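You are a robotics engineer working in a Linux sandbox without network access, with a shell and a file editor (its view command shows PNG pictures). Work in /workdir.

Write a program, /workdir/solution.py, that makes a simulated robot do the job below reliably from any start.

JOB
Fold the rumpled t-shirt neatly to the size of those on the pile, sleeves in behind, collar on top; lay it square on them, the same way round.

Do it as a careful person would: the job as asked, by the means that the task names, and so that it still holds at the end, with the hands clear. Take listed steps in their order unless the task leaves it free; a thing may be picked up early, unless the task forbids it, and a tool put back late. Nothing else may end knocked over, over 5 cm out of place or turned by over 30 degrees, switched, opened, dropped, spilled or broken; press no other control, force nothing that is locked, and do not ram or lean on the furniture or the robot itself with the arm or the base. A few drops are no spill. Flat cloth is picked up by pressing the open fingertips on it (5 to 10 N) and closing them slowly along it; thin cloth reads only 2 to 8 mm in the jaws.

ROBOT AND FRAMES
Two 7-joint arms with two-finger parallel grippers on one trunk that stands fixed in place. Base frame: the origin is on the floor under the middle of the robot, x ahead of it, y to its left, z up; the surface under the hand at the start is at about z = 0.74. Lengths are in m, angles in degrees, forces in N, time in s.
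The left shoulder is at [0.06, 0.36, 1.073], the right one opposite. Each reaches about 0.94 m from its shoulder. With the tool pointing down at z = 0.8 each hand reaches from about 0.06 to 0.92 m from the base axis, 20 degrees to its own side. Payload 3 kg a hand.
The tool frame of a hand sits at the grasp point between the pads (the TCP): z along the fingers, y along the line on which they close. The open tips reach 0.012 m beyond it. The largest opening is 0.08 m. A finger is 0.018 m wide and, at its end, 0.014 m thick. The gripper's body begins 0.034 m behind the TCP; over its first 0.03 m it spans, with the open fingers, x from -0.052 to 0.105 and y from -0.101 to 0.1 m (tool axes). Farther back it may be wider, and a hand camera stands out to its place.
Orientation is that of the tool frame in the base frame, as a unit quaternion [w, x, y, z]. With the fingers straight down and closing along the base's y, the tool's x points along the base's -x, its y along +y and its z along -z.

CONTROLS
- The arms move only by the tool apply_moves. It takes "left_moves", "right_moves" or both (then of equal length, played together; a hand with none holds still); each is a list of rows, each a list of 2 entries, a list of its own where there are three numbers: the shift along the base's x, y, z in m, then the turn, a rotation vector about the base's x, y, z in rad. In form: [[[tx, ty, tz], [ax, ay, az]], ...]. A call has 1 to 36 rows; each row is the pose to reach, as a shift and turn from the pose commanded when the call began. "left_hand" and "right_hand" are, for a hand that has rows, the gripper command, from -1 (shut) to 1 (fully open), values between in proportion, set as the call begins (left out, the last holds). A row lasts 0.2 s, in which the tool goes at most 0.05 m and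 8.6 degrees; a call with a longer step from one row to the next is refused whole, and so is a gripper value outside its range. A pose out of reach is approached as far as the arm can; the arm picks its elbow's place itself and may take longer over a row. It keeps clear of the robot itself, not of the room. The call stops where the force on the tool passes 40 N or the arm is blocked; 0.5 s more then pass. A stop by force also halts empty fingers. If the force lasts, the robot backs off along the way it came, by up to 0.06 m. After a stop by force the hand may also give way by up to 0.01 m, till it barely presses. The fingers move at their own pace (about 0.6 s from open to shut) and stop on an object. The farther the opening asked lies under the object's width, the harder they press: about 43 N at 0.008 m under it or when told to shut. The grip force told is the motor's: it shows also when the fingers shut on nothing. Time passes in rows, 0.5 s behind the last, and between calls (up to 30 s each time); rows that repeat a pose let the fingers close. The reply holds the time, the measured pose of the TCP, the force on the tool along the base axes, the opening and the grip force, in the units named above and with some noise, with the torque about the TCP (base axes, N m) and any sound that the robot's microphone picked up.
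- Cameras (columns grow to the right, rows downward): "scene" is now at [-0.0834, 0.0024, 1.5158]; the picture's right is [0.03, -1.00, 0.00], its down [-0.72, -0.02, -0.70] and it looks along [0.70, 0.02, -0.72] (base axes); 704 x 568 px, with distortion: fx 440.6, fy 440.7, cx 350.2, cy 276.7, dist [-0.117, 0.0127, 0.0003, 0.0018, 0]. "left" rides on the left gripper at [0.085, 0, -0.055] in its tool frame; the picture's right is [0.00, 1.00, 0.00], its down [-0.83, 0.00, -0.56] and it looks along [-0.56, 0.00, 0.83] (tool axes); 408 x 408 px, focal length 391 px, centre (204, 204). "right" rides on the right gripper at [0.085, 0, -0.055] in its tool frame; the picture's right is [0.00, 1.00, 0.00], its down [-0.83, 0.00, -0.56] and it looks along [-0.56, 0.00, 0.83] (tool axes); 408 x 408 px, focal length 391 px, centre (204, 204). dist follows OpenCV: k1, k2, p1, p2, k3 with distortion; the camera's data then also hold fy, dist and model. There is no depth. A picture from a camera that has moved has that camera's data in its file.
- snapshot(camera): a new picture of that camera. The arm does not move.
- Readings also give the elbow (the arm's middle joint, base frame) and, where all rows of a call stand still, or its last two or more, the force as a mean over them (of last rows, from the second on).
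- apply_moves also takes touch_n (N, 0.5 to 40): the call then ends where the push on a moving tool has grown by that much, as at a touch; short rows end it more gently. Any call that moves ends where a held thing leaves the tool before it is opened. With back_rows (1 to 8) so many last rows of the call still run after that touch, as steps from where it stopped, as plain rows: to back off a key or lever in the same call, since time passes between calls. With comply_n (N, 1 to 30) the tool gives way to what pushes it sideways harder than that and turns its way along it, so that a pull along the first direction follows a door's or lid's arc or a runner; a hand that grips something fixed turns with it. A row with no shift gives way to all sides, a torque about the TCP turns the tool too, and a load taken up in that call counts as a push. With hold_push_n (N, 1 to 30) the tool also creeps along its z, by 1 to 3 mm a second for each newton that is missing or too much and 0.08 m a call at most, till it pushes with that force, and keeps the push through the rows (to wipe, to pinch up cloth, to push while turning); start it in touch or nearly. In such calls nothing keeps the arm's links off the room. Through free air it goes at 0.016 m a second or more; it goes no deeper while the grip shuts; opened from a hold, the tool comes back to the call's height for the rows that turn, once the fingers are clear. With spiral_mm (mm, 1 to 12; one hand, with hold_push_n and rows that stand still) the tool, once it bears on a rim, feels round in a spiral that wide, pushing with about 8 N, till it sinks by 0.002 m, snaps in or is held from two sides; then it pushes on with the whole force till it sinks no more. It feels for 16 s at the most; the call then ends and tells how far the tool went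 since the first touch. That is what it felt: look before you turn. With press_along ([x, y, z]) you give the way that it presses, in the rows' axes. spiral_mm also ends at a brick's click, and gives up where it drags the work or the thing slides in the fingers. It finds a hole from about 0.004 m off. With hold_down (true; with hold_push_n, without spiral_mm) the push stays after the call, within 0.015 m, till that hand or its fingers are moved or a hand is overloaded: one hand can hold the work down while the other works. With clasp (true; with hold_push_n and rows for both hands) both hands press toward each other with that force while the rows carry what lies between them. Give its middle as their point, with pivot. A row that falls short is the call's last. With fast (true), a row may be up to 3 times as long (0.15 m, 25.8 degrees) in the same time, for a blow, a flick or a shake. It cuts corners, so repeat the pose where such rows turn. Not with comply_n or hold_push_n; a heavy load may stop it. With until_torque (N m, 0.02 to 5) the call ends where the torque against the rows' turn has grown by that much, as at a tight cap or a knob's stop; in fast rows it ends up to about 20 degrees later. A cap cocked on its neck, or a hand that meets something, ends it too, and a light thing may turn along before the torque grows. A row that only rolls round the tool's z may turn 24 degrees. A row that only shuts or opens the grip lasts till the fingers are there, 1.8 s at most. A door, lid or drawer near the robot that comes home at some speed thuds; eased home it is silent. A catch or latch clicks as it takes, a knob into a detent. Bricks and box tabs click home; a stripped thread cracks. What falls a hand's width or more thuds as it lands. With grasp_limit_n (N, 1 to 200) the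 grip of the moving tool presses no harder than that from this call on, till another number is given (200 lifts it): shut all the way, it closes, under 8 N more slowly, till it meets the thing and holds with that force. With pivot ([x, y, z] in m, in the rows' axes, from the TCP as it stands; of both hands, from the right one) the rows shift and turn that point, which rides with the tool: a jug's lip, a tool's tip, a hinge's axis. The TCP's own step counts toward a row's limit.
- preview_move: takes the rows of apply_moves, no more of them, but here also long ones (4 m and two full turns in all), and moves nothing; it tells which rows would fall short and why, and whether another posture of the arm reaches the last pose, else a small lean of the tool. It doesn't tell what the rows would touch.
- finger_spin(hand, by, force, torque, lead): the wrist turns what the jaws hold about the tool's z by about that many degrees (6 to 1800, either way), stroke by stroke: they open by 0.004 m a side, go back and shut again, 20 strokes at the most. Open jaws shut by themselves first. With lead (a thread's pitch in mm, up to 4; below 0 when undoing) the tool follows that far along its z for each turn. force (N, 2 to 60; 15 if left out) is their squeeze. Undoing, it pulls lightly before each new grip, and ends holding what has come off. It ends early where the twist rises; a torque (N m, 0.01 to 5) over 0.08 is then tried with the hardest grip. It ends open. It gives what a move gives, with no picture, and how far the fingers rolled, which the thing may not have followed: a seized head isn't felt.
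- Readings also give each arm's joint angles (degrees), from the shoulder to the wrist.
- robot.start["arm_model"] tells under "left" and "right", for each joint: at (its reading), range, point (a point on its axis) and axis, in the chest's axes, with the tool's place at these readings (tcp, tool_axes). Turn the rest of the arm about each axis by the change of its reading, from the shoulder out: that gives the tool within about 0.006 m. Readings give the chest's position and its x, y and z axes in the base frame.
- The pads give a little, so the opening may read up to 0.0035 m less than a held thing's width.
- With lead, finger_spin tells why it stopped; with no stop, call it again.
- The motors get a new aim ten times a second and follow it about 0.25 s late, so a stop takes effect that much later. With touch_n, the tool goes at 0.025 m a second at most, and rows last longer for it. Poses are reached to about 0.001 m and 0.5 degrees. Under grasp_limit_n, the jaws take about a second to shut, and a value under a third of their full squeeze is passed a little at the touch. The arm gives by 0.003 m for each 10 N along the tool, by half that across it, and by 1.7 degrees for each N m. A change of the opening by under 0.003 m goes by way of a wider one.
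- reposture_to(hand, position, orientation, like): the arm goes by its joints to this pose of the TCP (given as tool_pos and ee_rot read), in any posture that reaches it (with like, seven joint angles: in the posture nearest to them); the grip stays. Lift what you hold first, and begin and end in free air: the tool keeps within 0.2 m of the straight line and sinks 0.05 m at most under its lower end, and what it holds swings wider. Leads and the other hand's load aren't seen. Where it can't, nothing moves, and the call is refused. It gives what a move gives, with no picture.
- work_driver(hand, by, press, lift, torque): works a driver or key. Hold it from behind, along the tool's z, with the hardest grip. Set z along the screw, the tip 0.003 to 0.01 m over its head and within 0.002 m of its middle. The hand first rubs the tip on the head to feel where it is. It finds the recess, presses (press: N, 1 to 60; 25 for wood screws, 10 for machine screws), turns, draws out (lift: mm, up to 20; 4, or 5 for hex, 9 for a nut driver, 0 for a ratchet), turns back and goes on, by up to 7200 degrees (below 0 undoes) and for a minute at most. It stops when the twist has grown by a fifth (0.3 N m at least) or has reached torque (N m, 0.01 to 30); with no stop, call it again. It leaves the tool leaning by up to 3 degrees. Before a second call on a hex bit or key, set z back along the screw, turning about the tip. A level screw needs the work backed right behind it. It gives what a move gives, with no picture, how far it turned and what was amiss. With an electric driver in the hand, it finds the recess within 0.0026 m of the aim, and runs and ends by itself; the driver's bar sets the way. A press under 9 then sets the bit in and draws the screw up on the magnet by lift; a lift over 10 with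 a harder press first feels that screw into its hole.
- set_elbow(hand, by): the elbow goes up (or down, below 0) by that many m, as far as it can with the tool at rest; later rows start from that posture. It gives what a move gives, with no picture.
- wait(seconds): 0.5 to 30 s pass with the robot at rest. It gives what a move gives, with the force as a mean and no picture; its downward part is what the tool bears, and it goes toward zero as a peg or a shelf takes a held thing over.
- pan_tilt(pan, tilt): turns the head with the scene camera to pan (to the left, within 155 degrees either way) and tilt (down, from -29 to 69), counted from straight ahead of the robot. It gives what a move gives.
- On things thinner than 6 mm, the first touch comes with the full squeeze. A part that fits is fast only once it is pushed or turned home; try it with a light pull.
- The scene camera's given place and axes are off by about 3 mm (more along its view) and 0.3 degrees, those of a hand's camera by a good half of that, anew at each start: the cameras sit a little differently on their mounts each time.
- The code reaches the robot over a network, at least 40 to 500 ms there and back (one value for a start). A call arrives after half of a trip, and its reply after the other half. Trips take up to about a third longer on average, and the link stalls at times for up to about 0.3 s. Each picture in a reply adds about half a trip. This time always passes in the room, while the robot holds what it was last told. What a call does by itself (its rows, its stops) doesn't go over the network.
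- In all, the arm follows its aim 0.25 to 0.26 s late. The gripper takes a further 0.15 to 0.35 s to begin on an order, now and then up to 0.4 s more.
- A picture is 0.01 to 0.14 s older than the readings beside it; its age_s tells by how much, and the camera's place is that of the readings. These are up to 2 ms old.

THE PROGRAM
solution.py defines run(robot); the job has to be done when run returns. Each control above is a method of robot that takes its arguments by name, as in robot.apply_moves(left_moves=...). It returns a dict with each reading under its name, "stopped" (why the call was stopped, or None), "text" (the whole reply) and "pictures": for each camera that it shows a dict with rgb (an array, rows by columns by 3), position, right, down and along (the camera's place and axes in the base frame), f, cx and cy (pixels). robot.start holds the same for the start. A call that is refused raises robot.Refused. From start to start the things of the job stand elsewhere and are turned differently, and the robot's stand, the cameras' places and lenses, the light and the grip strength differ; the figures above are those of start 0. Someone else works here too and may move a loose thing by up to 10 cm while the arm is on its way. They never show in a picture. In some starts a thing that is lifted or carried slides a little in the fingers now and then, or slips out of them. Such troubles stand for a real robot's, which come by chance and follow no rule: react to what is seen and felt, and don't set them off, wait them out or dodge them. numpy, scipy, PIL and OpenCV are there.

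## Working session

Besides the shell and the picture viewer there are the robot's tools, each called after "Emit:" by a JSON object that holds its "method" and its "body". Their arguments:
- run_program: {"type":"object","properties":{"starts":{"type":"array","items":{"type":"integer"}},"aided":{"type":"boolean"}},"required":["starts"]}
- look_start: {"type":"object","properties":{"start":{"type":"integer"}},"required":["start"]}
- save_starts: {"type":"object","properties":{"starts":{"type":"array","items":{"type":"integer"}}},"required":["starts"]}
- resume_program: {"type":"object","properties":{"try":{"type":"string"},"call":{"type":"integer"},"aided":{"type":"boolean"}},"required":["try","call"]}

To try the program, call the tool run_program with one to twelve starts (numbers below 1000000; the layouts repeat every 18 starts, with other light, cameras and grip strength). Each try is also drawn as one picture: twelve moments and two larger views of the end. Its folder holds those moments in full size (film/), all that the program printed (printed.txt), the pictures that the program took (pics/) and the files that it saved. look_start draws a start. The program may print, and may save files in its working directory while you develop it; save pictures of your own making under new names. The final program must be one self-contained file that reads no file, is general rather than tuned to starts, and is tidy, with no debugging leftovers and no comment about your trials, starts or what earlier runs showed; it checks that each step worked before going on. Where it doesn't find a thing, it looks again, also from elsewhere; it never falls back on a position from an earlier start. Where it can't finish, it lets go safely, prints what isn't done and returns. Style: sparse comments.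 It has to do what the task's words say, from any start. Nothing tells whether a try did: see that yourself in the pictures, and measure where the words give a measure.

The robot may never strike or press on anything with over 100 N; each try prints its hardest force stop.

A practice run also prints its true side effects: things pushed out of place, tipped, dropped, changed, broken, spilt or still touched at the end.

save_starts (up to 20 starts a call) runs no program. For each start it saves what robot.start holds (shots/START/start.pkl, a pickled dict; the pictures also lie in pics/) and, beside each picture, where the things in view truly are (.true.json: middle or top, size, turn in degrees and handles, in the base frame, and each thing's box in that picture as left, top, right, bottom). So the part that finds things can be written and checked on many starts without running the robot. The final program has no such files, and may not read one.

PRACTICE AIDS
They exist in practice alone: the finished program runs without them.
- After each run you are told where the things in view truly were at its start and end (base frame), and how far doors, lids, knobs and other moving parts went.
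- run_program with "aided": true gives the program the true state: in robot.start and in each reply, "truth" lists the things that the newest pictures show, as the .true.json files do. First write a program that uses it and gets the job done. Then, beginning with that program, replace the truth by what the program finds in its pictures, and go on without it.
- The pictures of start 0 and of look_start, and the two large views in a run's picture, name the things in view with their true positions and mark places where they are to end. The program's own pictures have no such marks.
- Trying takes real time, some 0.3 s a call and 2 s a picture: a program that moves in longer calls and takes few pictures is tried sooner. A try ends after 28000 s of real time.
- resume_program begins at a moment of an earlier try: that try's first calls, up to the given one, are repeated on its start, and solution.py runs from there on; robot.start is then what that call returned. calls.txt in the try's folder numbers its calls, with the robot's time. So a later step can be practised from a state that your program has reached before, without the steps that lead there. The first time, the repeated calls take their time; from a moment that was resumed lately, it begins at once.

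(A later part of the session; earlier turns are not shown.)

```bash
cd /workdir; files=""; for s in 150 151 152 153 154 155 161 179 197 215 233; do f=$(ls runs/027_start$s/d*_top_*.png | sort -V | tail -n +2); for x in $f; do n=/tmp/${s}_$(basename $x | cut -d_ -f1).png; cp $x $n; files="$files $n"; done; done; python3 dev/mont.py /tmp/m.png 5 360 $files; cat dev/mont.py; ls runs/027_start155 | tail -32; grep -E '^\[' runs/027_start161/log.txt | sed -E 's/.*real=([0-9]+).*/\1/' | paste -sd+ | bc
```

```text
import sys,cv2,numpy as np
out,cols,size=sys.argv[1],int(sys.argv[2]),int(sys.argv[3])
ims=[]
for f in sys.argv[4:]:
    im=cv2.imread(f); s=size/im.shape[1]
    im=cv2.resize(im,None,fx=s,fy=s,interpolation=cv2.INTER_CUBIC if s>1 else cv2.INTER_AREA)
    cv2.putText(im,f.split('/')[-1][:-4],(3,14),0,0.45,(0,0,255),1); ims.append(im)
H=max(i.shape[0] for i in ims)
ims=[cv2.copyMakeBorder(i,0,H-i.shape[0],0,size-i.shape[1],0) for i in ims]
while len(ims)%cols: ims.append(ims[0]*0)
cv2.imwrite(out,np.vstack([np.hstack(ims[i:i+cols]) for i in range(0,len(ims),cols)]))
d55_survey.png
d56_tip.npz
d56_tip.png
d57_hang_scene.png
d58_survey.npz
d58_survey.png
d59_survey.npz
d59_survey.png
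d60_survey.npz
d60_survey.png
d61_survey.npz
d61_survey.png
d62_survey.npz
d62_survey.png
d63_survey.npz
d63_survey.png
d64_survey.npz
d64_survey.png
d65_survey.npz
d65_survey.png
d66_survey.npz
d66_survey.png
d67_survey.npz
d67_survey.png
d68_survey.npz
d68_survey.png
d69_survey.npz
d69_survey.png
film.png
log.txt
printed.txt
solution.pybash: bc: command not found
```

View /tmp/m.png

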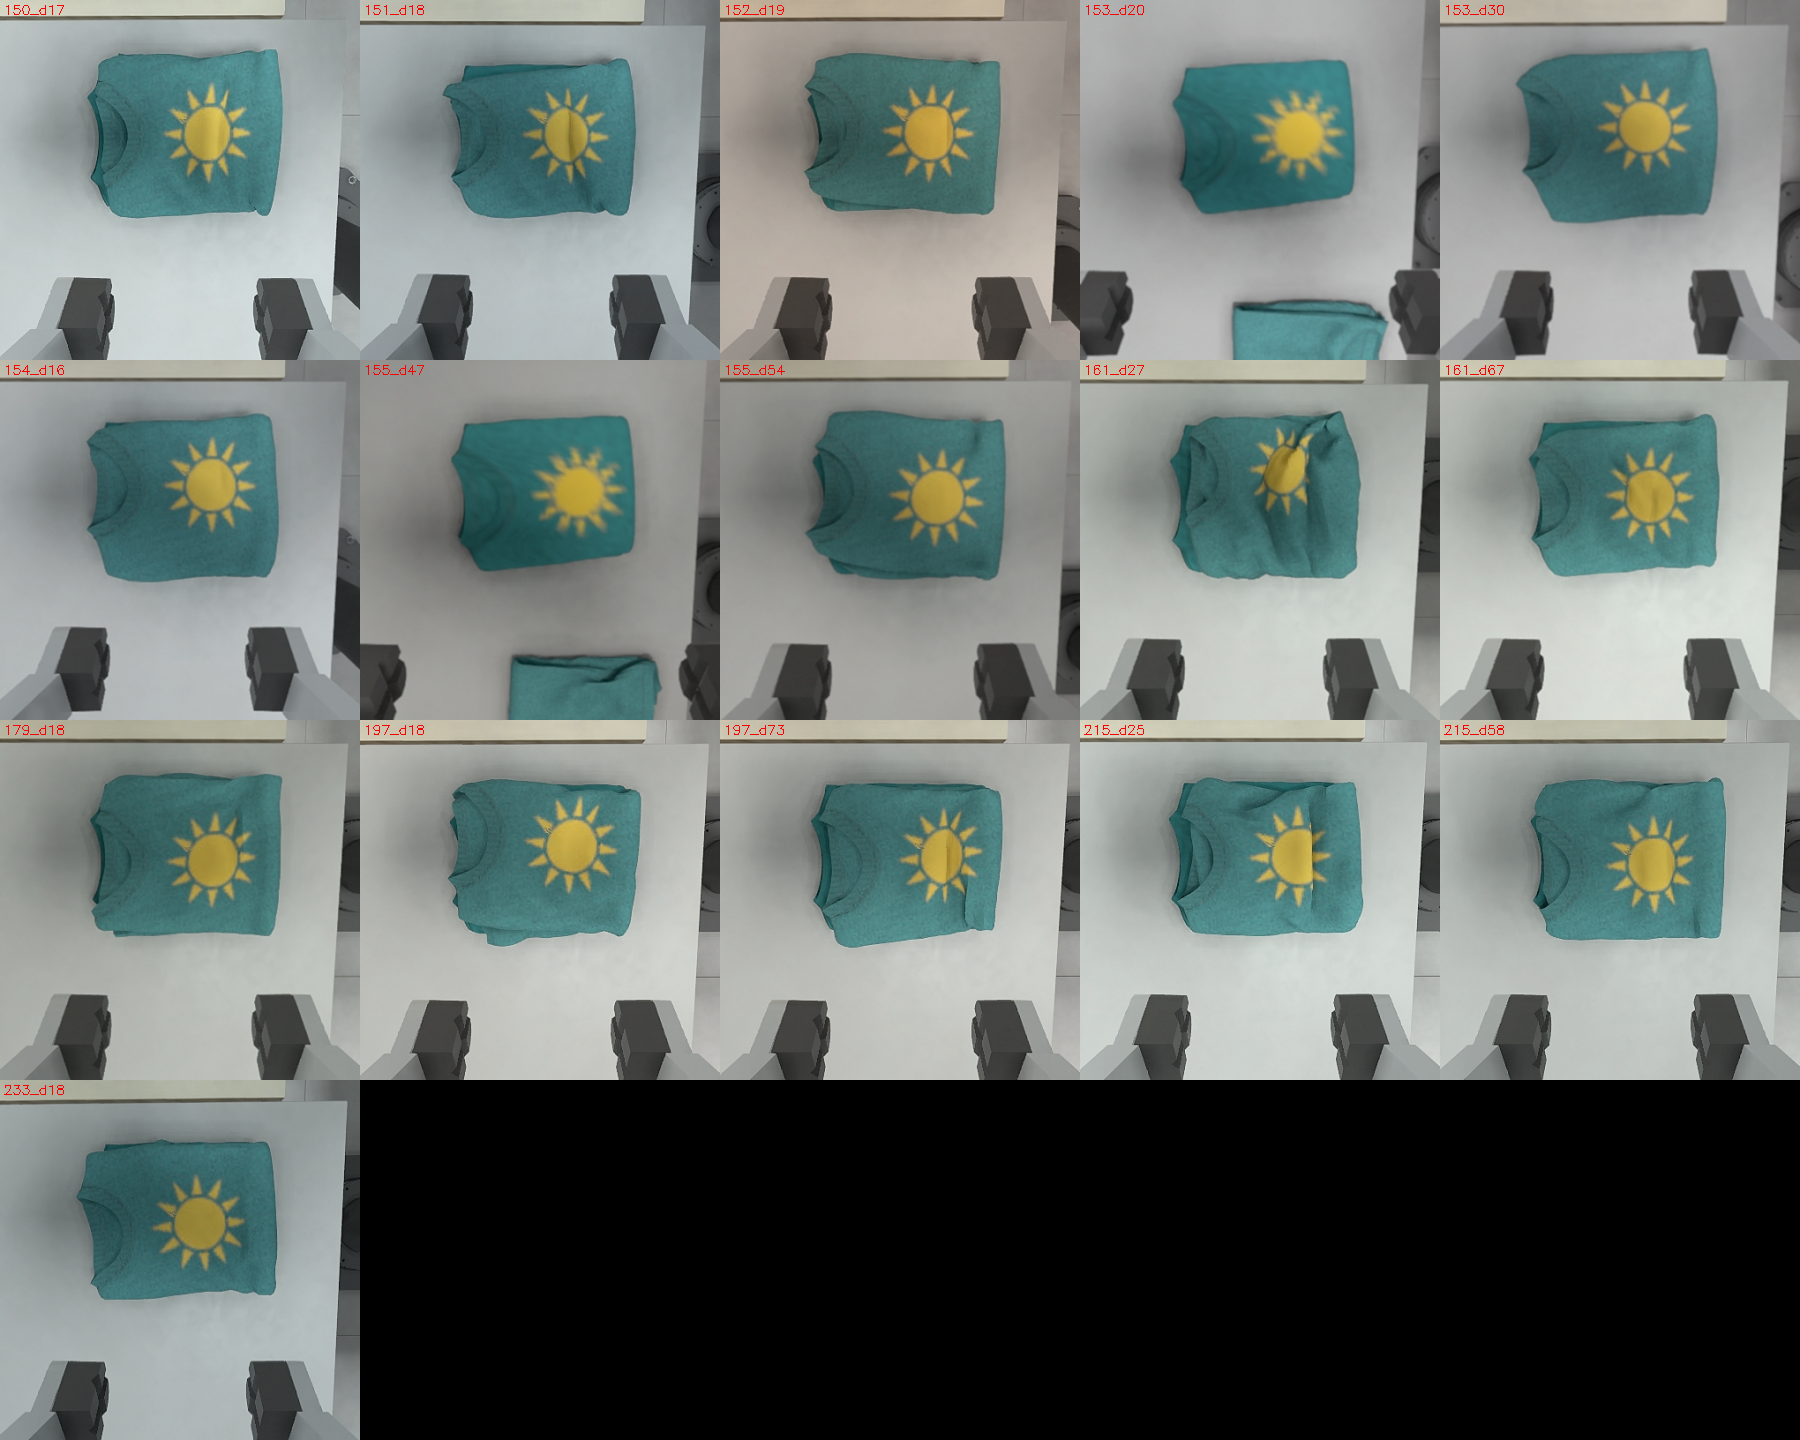

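```bash
cd /workdir; for d in runs/02[367]_start*; do awk -v d=${d#runs/} '/^package/{p=$2" "$3} /^check 2/{c=$4} /^FINAL/{for(i=1;i<=NF;i++) if($i ~ /\]$/ && $i ~ /,/ && !s){s=$(i+1); r=$(i+2)}; print d, p, c, "h",$2, "sun", s, "rays", r, "turn", $4; s=""}' $d/log.txt; done | sort -k8 -n; grep -vE '^\[|^posture|^drift' runs/027_start155/log.txt | tail -52 | head -24 | cut -c1-200; grep -B6 -A3 "0.297 m short" runs/027_start155/log.txt | cut -c1-330; python3 dev/mont.py /tmp/m.png 5 360 runs/027_start155/d{07,09,11,13}_survey.png runs/027_start155/d{15_fold1,16_fold2,17_fold3,18_fold2,19_survey,22_survey,25_survey,27_survey,55_survey,56_tip,58_survey}.png
```

```text
027_start161 0.196 0.211 0.007 h 0.043 sun 0.539 rays 0.226 turn 3.889
027_start215 0.18 0.214 0.005 h 0.042 sun 0.704 rays 0.119 turn -1.176
027_start197 0.171 0.217 0.009 h 0.035 sun 0.722 rays 0.385 turn 3.732
027_start151 0.184 0.212 0.006 h 0.038 sun 0.747 rays 0.498 turn -3.607
027_start150 0.19 0.217 0.008 h 0.034 sun 0.793 rays 0.77 turn -2.08
027_start161 0.178 0.214 0.007 h 0.036 sun 0.798 rays 0.883 turn -2.208
027_start215 0.188 0.22 0.007 h 0.034 sun 0.798 rays 0.806 turn 1.065
026_start142 0.183 0.216 0.007 h 0.035 sun 0.799 rays 0.826 turn 2.81
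026_start146 0.189 0.211 0.008 h 0.035 sun 0.805 rays 0.888 turn -2.12
023_start116 0.185 0.218 0.005 h 0.035 sun 0.811 rays 0.907 turn -5.969
027_start197 0.174 0.213 0.007 h 0.036 sun 0.811 rays 0.883 turn -8.807
023_start102 0.181 0.209 0.006 h 0.035 sun 0.819 rays 0.82 turn -4.305
026_start141 0.179 0.21 0.005 h 0.034 sun 0.825 rays 0.933 turn 6.628
027_start179 0.184 0.222 0.006 h 0.03 sun 0.828 rays 0.884 turn -0.834
027_start152 0.188 0.218 0.005 h 0.036 sun 0.831 rays 0.901 turn -3.712
026_start145 0.178 0.217 0.008 h 0.032 sun 0.834 rays 1.045 turn -1.93
026_start138 0.19 0.218 0.007 h 0.033 sun 0.839 rays 0.981 turn 0.371
026_start149 0.183 0.214 0.006 h 0.036 sun 0.841 rays 1.061 turn -1.178
023_start103 0.188 0.221 0.006 h 0.032 sun 0.842 rays 1.05 turn -5.382
023_start107 0.185 0.219 0.01 h 0.031 sun 0.842 rays 0.997 turn -1.933
027_start154 0.189 0.212 0.006 h 0.031 sun 0.844 rays 1.059 turn -2.121
026_start147 0.194 0.216 0.007 h 0.03 sun 0.845 rays 1.053 turn -1.993
027_start233 0.18 0.219 0.005 h 0.036 sun 0.845 rays 0.99 turn 2.751
027_start155 0.182 0.218 0.006 h 0.037 sun 0.85 rays 1.0 turn -9.69
026_start140 0.192 0.218 0.009 h 0.03 sun 0.851 rays 1.067 turn -1.027
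023_start137 0.178 0.217 0.005 h 0.029 sun 0.855 rays 1.023 turn -1.3
023_start117 0.18 0.218 0.005 h 0.024 sun 0.858 rays 0.991 turn -12.016
026_start139 0.197 0.215 0.008 h 0.033 sun 0.858 rays 1.049 turn -2.414
027_start153 0.19 0.216 0.009 h 0.032 sun 0.859 rays 0.954 turn -5.348
023_start137 0.188 0.217 0.008 h 0.024 sun 0.863 rays 1.077 turn -5.986
023_start110 0.19 0.217 0.007 h 0.028 sun 0.867 rays 1.059 turn -0.813
026_start144 0.189 0.214 0.006 h 0.033 sun 0.871 rays 1.023 turn -0.925
023_start113 0.185 0.214 0.006 h 0.032 sun 0.872 rays 1.039 turn -2.726
023_start104 0.18 0.215 0.004 h 0.033 sun 0.875 rays 1.058 turn -2.367
023_start119 0.189 0.216 0.006 h 0.026 sun 0.875 rays 1.102 turn -4.516
023_start109 0.183 0.216 0.005 h 0.026 sun 0.878 rays 1.033 turn -3.315
023_start108 0.186 0.216 0.007 h 0.032 sun 0.88 rays 1.092 turn -4.129
023_start109 0.188 0.212 0.005 h 0.022 sun 0.883 rays 1.116 turn -1.977
023_start109 0.197 0.214 0.008 h 0.026 sun 0.883 rays 1.114 turn -8.076
023_start117 0.185 0.216 0.005 h 0.029 sun 0.889 rays 1.171 turn 3.571
026_start148 0.187 0.217 0.006 h 0.031 sun 0.889 rays 1.073 turn -2.124
023_start109 0.186 0.217 0.006 h 0.025 sun 0.893 rays 1.161 turn 0.345
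preview refused [[right,(0.658+0.135j),-6.826,0j]]
preview refused [[right,(0.658+0.135j),-6.826,(6.95-0.832j)]]
preview refused [[right,(0.658+0.135j),173.174,(9.929-1.189j)]]
preview refused [[right,(0.658+0.135j),-6.826,(13.901-1.664j)]]
preview refused [[right,(0.658+0.135j),158.174,(-0+0j)]]
preview refused [[right,(0.658+0.135j),8.174,0j]]
preview refused [[right,(0.658+0.135j),173.174,(19.858-2.377j)]]
preview refused [[right,(0.658+0.135j),8.174,(6.929+0.995j)]]
preview refused [[right,(0.658+0.135j),158.174,(9.283-3.718j)]]
TROUBLE no corner of the shirt is in reach 
layout 0.283 0.343 0.397 0.005 0.003
draw 67 survey after call 643
STEP ends
preview refused [[right,(0.657+0.136j),-4.026,0j]]
preview refused [[right,(0.657+0.136j),175.974,(-0+0j)]]
preview refused [[right,(0.657+0.136j),-4.026,(6.983-0.491j)]]
preview refused [[right,(0.657+0.136j),175.974,(9.975-0.702j)]]
preview refused [[right,(0.657+0.136j),-4.026,(13.965-0.983j)]]
preview refused [[right,(0.657+0.136j),10.974,0j]]
preview refused [[right,(0.657+0.136j),160.974,(-0+0j)]]
preview refused [[right,(0.657+0.136j),175.974,(19.951-1.404j)]]
preview refused [[right,(0.657+0.136j),10.974,(6.872+1.333j)]]
preview refused [[right,(0.657+0.136j),-19.026,0j]]
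TROUBLE no corner of the shirt is in reach 
[163] apply t=268.6 real=20   l:[0.424, 0.091, 0.758] w=41.8 F=[0.5, -0.1, 0.1] e=[0.23, 0.23, 1.33] r:[0.574, 0.1, 0.758] w=41.6 F=[0.9, -0.5, 4.8] e=[0.32, -0.19, 1.18]
[164] apply t=270.4 real=16   l:[0.425, 0.091, 0.756] w=41.8 F=[-0.5, 1.0, 4.8] e=[0.22, 0.23, 1.32] r:[0.574, 0.1, 0.758] w=41.6 F=[1.0, -1.8, 5.8] e=[0.32, -0.19, 1.18]
[165] apply t=272.5 real=19   l:[0.425, 0.091, 0.756] w=2.9 F=[-1.1, 0.5, 7.1] e=[0.23, 0.23, 1.32] r:[0.574, 0.1, 0.758] w=3.5 F=[0.4, 0.1, 3.9] e=[0.32, -0.19, 1.18]
[166] apply t=275.5 real=30  ['left hand out of reach, approached as far as the arm can: row 5 (row 5: the arm would meet the other arm; short by 0.021 m and 0.0 degrees)'] l:[0.426, 0.04, 0.845] w=2.9 F=[0.0, -0.1, 0.6] e=[0.23, 0.34, 1.35] r:[0.573, 0.03, 0.855] w=3.5 F=[-0.4, 0.3, -0.6] e=[0.29, -0.24, 1.27]
[167] apply t=276.4 real=9  ['left hand out of reach, approached as far as the arm can: row 2 (row 2: the arm would meet the other arm; short by 0.004 m and 0.0 degrees)'] l:[0.425, 0.002, 0.866] w=2.9 F=[1.3, 0.2, -0.1] e=[0.24, 0.33, 1.35] r:[0.577, 0.005, 0.87] w=3.5 F=[-0.3, -0.4, -0.7] e=[0.28, -0.25, 1.28]
[168] apply t=277.2 real=8  ['left hand out of reach, approached as far as the arm can: row 1 (row 1: the arm would meet the other arm; short by 0.022 m and 0.0 degrees)'] l:[0.426, -0.002, 0.867] w=2.9 F=[0.7, 0.6, -0.2] e=[0.23, 0.32, 1.35] r:[0.576, -0.015, 0.873] w=3.5 F=[0.0, 0.6, 0.5] e=[0.28, -0.26, 1.29]
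TROUBLE a move ended 0.297 m short (out of reach) 
[169] apply t=278.1 real=10   l:[0.426, -0.003, 0.832] w=2.9 F=[-0.2, 0.3, 0.4] e=[0.26, 0.32, 1.33] r:[0.576, -0.016, 0.833] w=3.5 F=[0.2, -0.4, -0.9] e=[0.29, -0.26, 1.28]
[170] apply t=279.5 real=15   l:[0.426, -0.003, 0.832] w=42.1 F=[-0.3, -0.5, -0.3] e=[0.26, 0.32, 1.33] r:[0.576, -0.016, 0.833] w=42.2 F=[0.1, -0.1, 0.1] e=[0.29, -0.26, 1.28]
[171] apply t=281.4 real=6   l:[0.427, -0.0, 0.901] w=42.1 F=[0.2, -0.3, -0.4] e=[0.22, 0.34, 1.36] r:[0.577, -0.016, 0.902] w=42.2 F=[0.1, 0.0, -0.2] e=[0.27, -0.27, 1.3]
```

View /tmp/m.png

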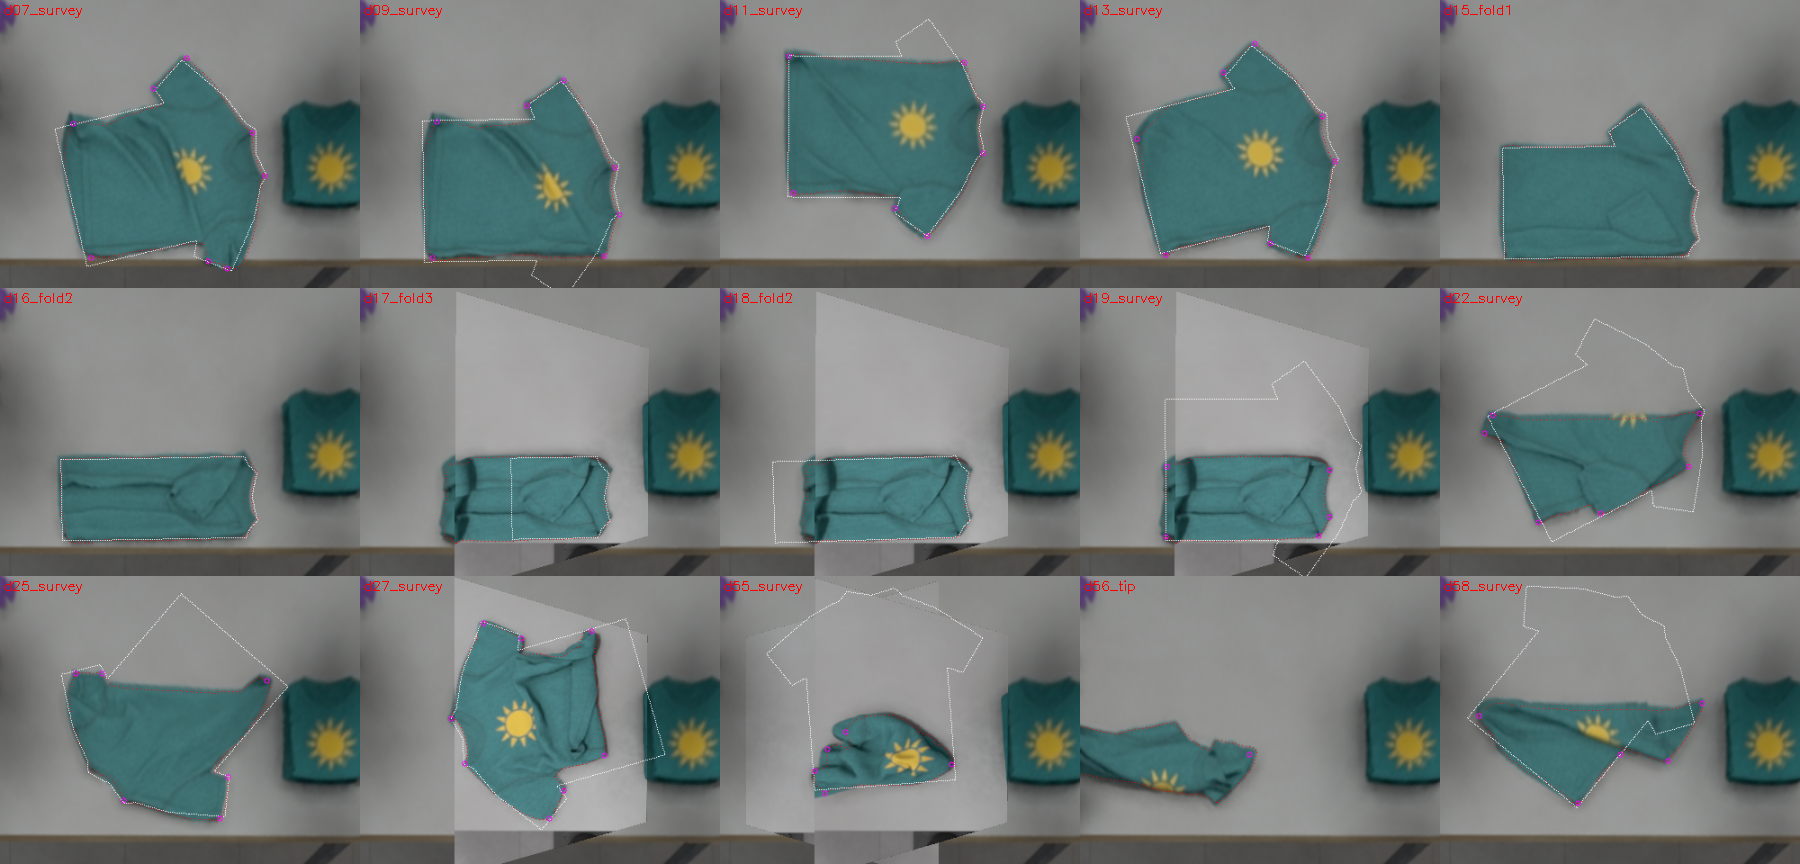

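```bash
cd /workdir; for d in runs/02[34567]_start*; do awk -v d=${d#runs/} '/^STEP/{s=$2" "$3} /would meet/ && /\] apply/{print d, s}' $d/log.txt | cut -c1-30| uniq -c; done; echo; grep -h "^STEP turn 2" runs/02[367]_start*/log.txt | sed -E 's/STEP turn 2 //' | sort -t'(' -k2 | cut -c1-140; grep -B3 -A2 "passed its limit" runs/027_start{215,153,154}/log.txt | cut -c1-290 | sed 's/runs.0//; s/log.txt//; s/e=\[[^]]*\]//g'
```

```text
      1 024_start105 swivel -90.363
      1 024_start106 swivel -88.755
      2 025_start116 turn 2
      1 027_start153 turn 2
      3 027_start155 turn 2

2.942 [[left,(0.417+0.202j),0.658,(13.999+0.161j)],[right,(0.558+0.205j),165.658,(-13.564+3.468j)]]
2.409 [[left,(0.419+0.09j),1.03,(6.999+0.126j)],[right,(0.576+0.102j),181.03,(-13.998-0.252j)]]
4.614 [[left,(0.426-0.165j),-163.387,(28.748+8.577j)],[right,(0.571-0.155j),196.613,(-6.708-2.001j)]]
2.66 [[left,(0.427-0.261j),1.381,(13.996+0.337j)],[right,(0.58-0.258j),1.381,(-19.994-0.482j)]]
2.381 [[left,(0.43+0.15j),-0.946,(13.998-0.231j)],[right,(0.573+0.146j),179.054,(-13.998+0.231j)]]
2.939 [[left,(0.431-0.309j),-179.585,(29.999+0.217j)],[right,(0.586-0.307j),180.415,-0j]]
2.265 [[left,(0.435+0.099j),-0.46,(7-0.056j)],[right,(0.59+0.094j),179.54,(-14+0.112j)]]
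2.541 [[left,(0.44+0.083j),-1.247,0j],[right,(0.587+0.087j),-1.247,(-29.993+0.653j)]]
2.495 [[left,(0.444+0.097j),-1.17,(13.997-0.286j)],[right,(0.595+0.095j),178.83,(-13.997+0.286j)]]
10.0 [[left,(0.451+0.532j),-2.926,0j]]
10.148 [[left,(0.456+0.149j),0.245,0j]]
10.164 [[left,(0.458+0.139j),0.718,0j]]
10.151 [[left,(0.458+0.143j),0.031,0j]]
10.174 [[left,(0.459+0.143j),2.108,0j]]
10.144 [[left,(0.459+0.152j),0.438,0j]]
10.0 [[left,(0.461+0.533j),-3.544,0j]]
10.165 [[left,(0.464+0.149j),2.27,0j]]
10.0 [[left,(0.464+0.536j),-3.204,0j]]
2.909 [[left,(0.487-0.213j),-177.411,(29.969+1.355j)],[right,(0.638-0.214j),182.589,-0j]]
10.163 [[right,(0.5-0.104j),0.52,0j]]
2.489 [[left,(0.558+0.29j),1.19,(-29.994-0.623j)],[right,(0.413+0.288j),1.19,0j]]
2.446 [[left,(0.56+0.346j),0.55,(-29.999-0.288j)],[right,(0.417+0.335j),0.55,0j]]
2.461 [[left,(0.563+0.246j),1.576,(-29.989-0.825j)],[right,(0.418+0.244j),1.576,0j]]
3.006 [[left,(0.565-0.154j),-165.699,(-13.566-3.458j)],[right,(0.419-0.156j),-0.699,(13.999-0.171j)]]
2.717 [[left,(0.567+0.201j),-0.062,(-30+0.033j)],[right,(0.42+0.199j),-0.062,(7-0.008j)]]
2.067 [[left,(0.57+0.248j),1.199,(-19.996-0.418j)],[right,(0.409+0.235j),1.199,0j]]
2.442 [[left,(0.571+0.244j),-0.563,(-29.999+0.295j)],[right,(0.422+0.237j),-0.563,0j]]
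2.466 [[left,(0.572+0.302j),1.27,(-29.993-0.665j)],[right,(0.419+0.297j),1.27,0j]]
2.468 [[left,(0.574+0.246j),1.008,(-29.995-0.528j)],[right,(0.421+0.244j),1.008,0j]]
2.801 [[left,(0.574-0.166j),-165.906,(-6.789-1.705j)],[right,(0.425-0.163j),-0.906,(13.998-0.221j)]]
2.488 [[left,(0.579+0.243j),-0.94,(-29.996+0.492j)],[right,(0.431+0.242j),-0.94,0j]]
2.166 [[left,(0.579-0.109j),-177.684,(-6.994-0.283j)],[right,(0.428-0.117j),2.316,(13.989+0.566j)]]
2.722 [[left,(0.58+0.295j),0.598,(-29.998-0.313j)],[right,(0.439+0.294j),0.598,(7+0.073j)]]
2.337 [[left,(0.581-0.059j),-178.029,(-6.996-0.241j)],[right,(0.422-0.058j),1.971,(13.992+0.482j)]]
2.154 [[left,(0.581-0.165j),-179.156,(-6.999-0.103j)],[right,(0.428-0.165j),0.844,(13.998+0.206j)]]
2.149 [[left,(0.583-0.166j),-179.113,(-6.999-0.108j)],[right,(0.43-0.166j),0.887,(13.998+0.217j)]]
2.498 [[left,(0.585+0.243j),-0.901,(-29.996+0.472j)],[right,(0.436+0.244j),-0.901,0j]]
2.541 [[left,(0.585+0.292j),-0.588,(-29.998+0.308j)],[right,(0.434+0.297j),-0.588,0j]]
2.148 [[left,(0.585-0.163j),-177.84,(-6.995-0.264j)],[right,(0.432-0.16j),2.16,(13.99+0.528j)]]
2.433 [[left,(0.599+0.297j),-0.932,(-19.997+0.325j)],[right,(0.442+0.3j),-0.932,(6.999-0.114j)]]
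2.544 [[left,(0.616+0.264j),-1.844,(-29.984+0.965j)],[right,(0.463+0.272j),-1.844,0j]]
2.864 [[left,(0.63+0.185j),-181.533,(-6.997+0.187j)],[right,(0.481+0.195j),-1.533,(13.995-0.374j)]]
2.759 [[left,(0.633+0.207j),-179.869,(-7-0.016j)],[right,(0.482+0.203j),0.131,(14+0.032j)]]
2.652 [[left,(0.635+0.3j),-1.621,(-19.992+0.566j)],[right,(0.482+0.304j),-1.621,(13.994-0.396j)]]
27_start215/-lay_away (0.702+0.34j) 0.322
27_start215/-[105] apply t=199.6 real=40   l:[0.702, 0.537, 0.765] w=3.6 F=[-1.0, -2.4, 4.6]  r:[0.703, 0.143, 0.764] w=3.0 F=[0.0, 1.2, 0.5] 
27_start215/-[106] apply t=201.6 real=15   l:[0.702, 0.537, 0.765] w=41.3 F=[-0.1, -0.1, 0.7]  r:[0.703, 0.143, 0.764] w=41.6 F=[-0.4, 0.4, -0.4] 
27_start215/:[107] apply t=203.2 real=33 stopped in row 6 (left hand): the force on the tool passed its limit a  l:[0.732, 0.537, 0.787] w=41.6 F=[-0.5, -0.3, 0.2]  r:[0.734, 0.141, 0.781] w=41.6 F=[-0.2, 0.1, 0.8] 
27_start215/:TROUBLE a move ended 0.053 m short (stopped in row 6 (left hand): the force on the tool passed its limit at 40 N (the readings are from after the stop); the commanded pose is now the measured one) 
27_start215/-[108] apply t=206.5 real=36   l:[0.587, 0.601, 1.138] w=41.6 F=[0.5, -0.1, 0.5]  r:[0.585, 0.08, 1.136] w=41.6 F=[-0.2, 0.7, -0.2] 
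27_start215/-posture left [2.0,-1.0,-1.0,2.0,-1.0,-0.0,2.0]
--
27_start153/-[51] apply t=80.9 real=3   l:[0.498, -0.042, 0.764] w=42.0 F=[0.3, 0.6, -0.6]  r:[0.753, -0.202, 0.768] w=42.1 F=[0.0, -0.4, 1.1] 
27_start153/-[52] apply t=82.7 real=10   l:[0.498, -0.042, 0.754] w=42.1 F=[-0.4, 0.8, 6.3]  r:[0.753, -0.203, 0.752] w=42.1 F=[-0.4, -0.2, -0.4] 
27_start153/-[53] apply t=84.5 real=9   l:[0.498, -0.042, 0.754] w=42.1 F=[0.0, 0.3, 6.0]  r:[0.753, -0.203, 0.752] w=41.9 F=[-1.9, -1.0, 5.8] 
27_start153/:[54] apply t=85.5 real=9 stopped in row 1 (right hand): the force on the tool passed its limit   l:[0.5, -0.041, 0.755] w=2.6 F=[0.9, 0.8, 2.2]  r:[0.753, -0.203, 0.753] w=4.3 F=[1.6, 2.0, 2.0] 
27_start153/-[55] apply t=88.1 real=19   l:[0.5, -0.041, 0.755] w=2.6 F=[-1.0, 1.0, 5.4]  r:[0.753, -0.203, 0.752] w=3.0 F=[-3.0, -1.0, 5.8] 
27_start153/-[56] apply t=91.7 real=33   l:[0.521, 0.132, 1.26] w=2.6 F=[0.5, -0.2, -0.3]  r:[0.52, -0.153, 1.258] w=2.9 F=[0.0, -0.6, -1.2] 
--
27_start154/-[49] apply t=79.1 real=4   l:[0.437, 0.025, 0.765] w=41.6 F=[-0.2, 0.4, 0.4]  r:[0.674, -0.149, 0.766] w=42.1 F=[-0.4, 1.1, 0.0] 
27_start154/-[50] apply t=80.9 real=12   l:[0.436, 0.025, 0.755] w=41.5 F=[-0.1, -0.1, 5.5]  r:[0.674, -0.15, 0.753] w=42.1 F=[-0.4, -0.3, 0.7] 
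27_start154/-[51] apply t=82.8 real=13   l:[0.436, 0.025, 0.755] w=41.6 F=[0.7, -0.5, 4.1]  r:[0.674, -0.15, 0.752] w=41.6 F=[-0.9, -0.8, 4.7] 
27_start154/:[52] apply t=84.0 real=10 stopped in row 1 (right hand): the force on the tool passed its limit   l:[0.438, 0.025, 0.755] w=2.5 F=[1.0, -0.3, 1.9]  r:[0.674, -0.15, 0.753] w=3.5 F=[0.2, -0.6, 1.3] 
27_start154/-[53] apply t=85.6 real=14   l:[0.438, 0.025, 0.755] w=2.5 F=[-0.1, 1.0, 4.4]  r:[0.674, -0.15, 0.752] w=3.5 F=[-2.6, -1.8, 5.2] 
27_start154/-[54] apply t=89.4 real=33   l:[0.407, 0.182, 1.26] w=2.5 F=[0.8, -0.1, 0.0]  r:[0.412, -0.101, 1.262] w=3.5 F=[0.3, -1.1, -0.4] 
```

```bash
cd /workdir; python3 dev/mont.py /tmp/m.png 3 600 $(ls runs/027_start{151,215,197,161}/d*_laid_scene.png | head -6) ; ls runs/027_start{151,215,197,161}/d*_laid_scene.png; for s in 161 197 150; do awk '/real=/{match($0,/real=[0-9]+/); t+=substr($0,RSTART+5,RLENGTH-5)} END{print t}' runs/027_start$s/log.txt; done; ls -l --time-style=full-iso runs/02[67]_start*/log.txt | awk '{print $7,$9}' | sort | cut -c1-8,19-
```

```text
runs/027_start151/d17_laid_scene.png
runs/027_start161/d26_laid_scene.png
runs/027_start161/d66_laid_scene.png
runs/027_start197/d17_laid_scene.png
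runs/027_start197/d72_laid_scene.png
runs/027_start215/d24_laid_scene.png
runs/027_start215/d57_laid_scene.png
4848
5353
1462
05:07:50 runs/026_start147/log.txt
05:08:39 runs/026_start144/log.txt
05:10:19 runs/026_start139/log.txt
05:10:21 runs/026_start149/log.txt
05:10:22 runs/026_start148/log.txt
05:10:45 runs/026_start140/log.txt
05:10:46 runs/026_start146/log.txt
05:11:47 runs/026_start138/log.txt
05:12:41 runs/026_start145/log.txt
05:14:53 runs/026_start142/log.txt
05:17:47 runs/026_start141/log.txt
06:51:21 runs/026_start143/log.txt
07:23:42 runs/027_start154/log.txt
07:26:16 runs/027_start150/log.txt
07:28:09 runs/027_start233/log.txt
07:28:56 runs/027_start179/log.txt
07:29:04 runs/027_start151/log.txt
07:30:50 runs/027_start153/log.txt
07:30:53 runs/027_start152/log.txt
08:06:20 runs/027_start155/log.txt
08:13:39 runs/027_start215/log.txt
08:30:13 runs/027_start161/log.txt
08:37:24 runs/027_start197/log.txt
```

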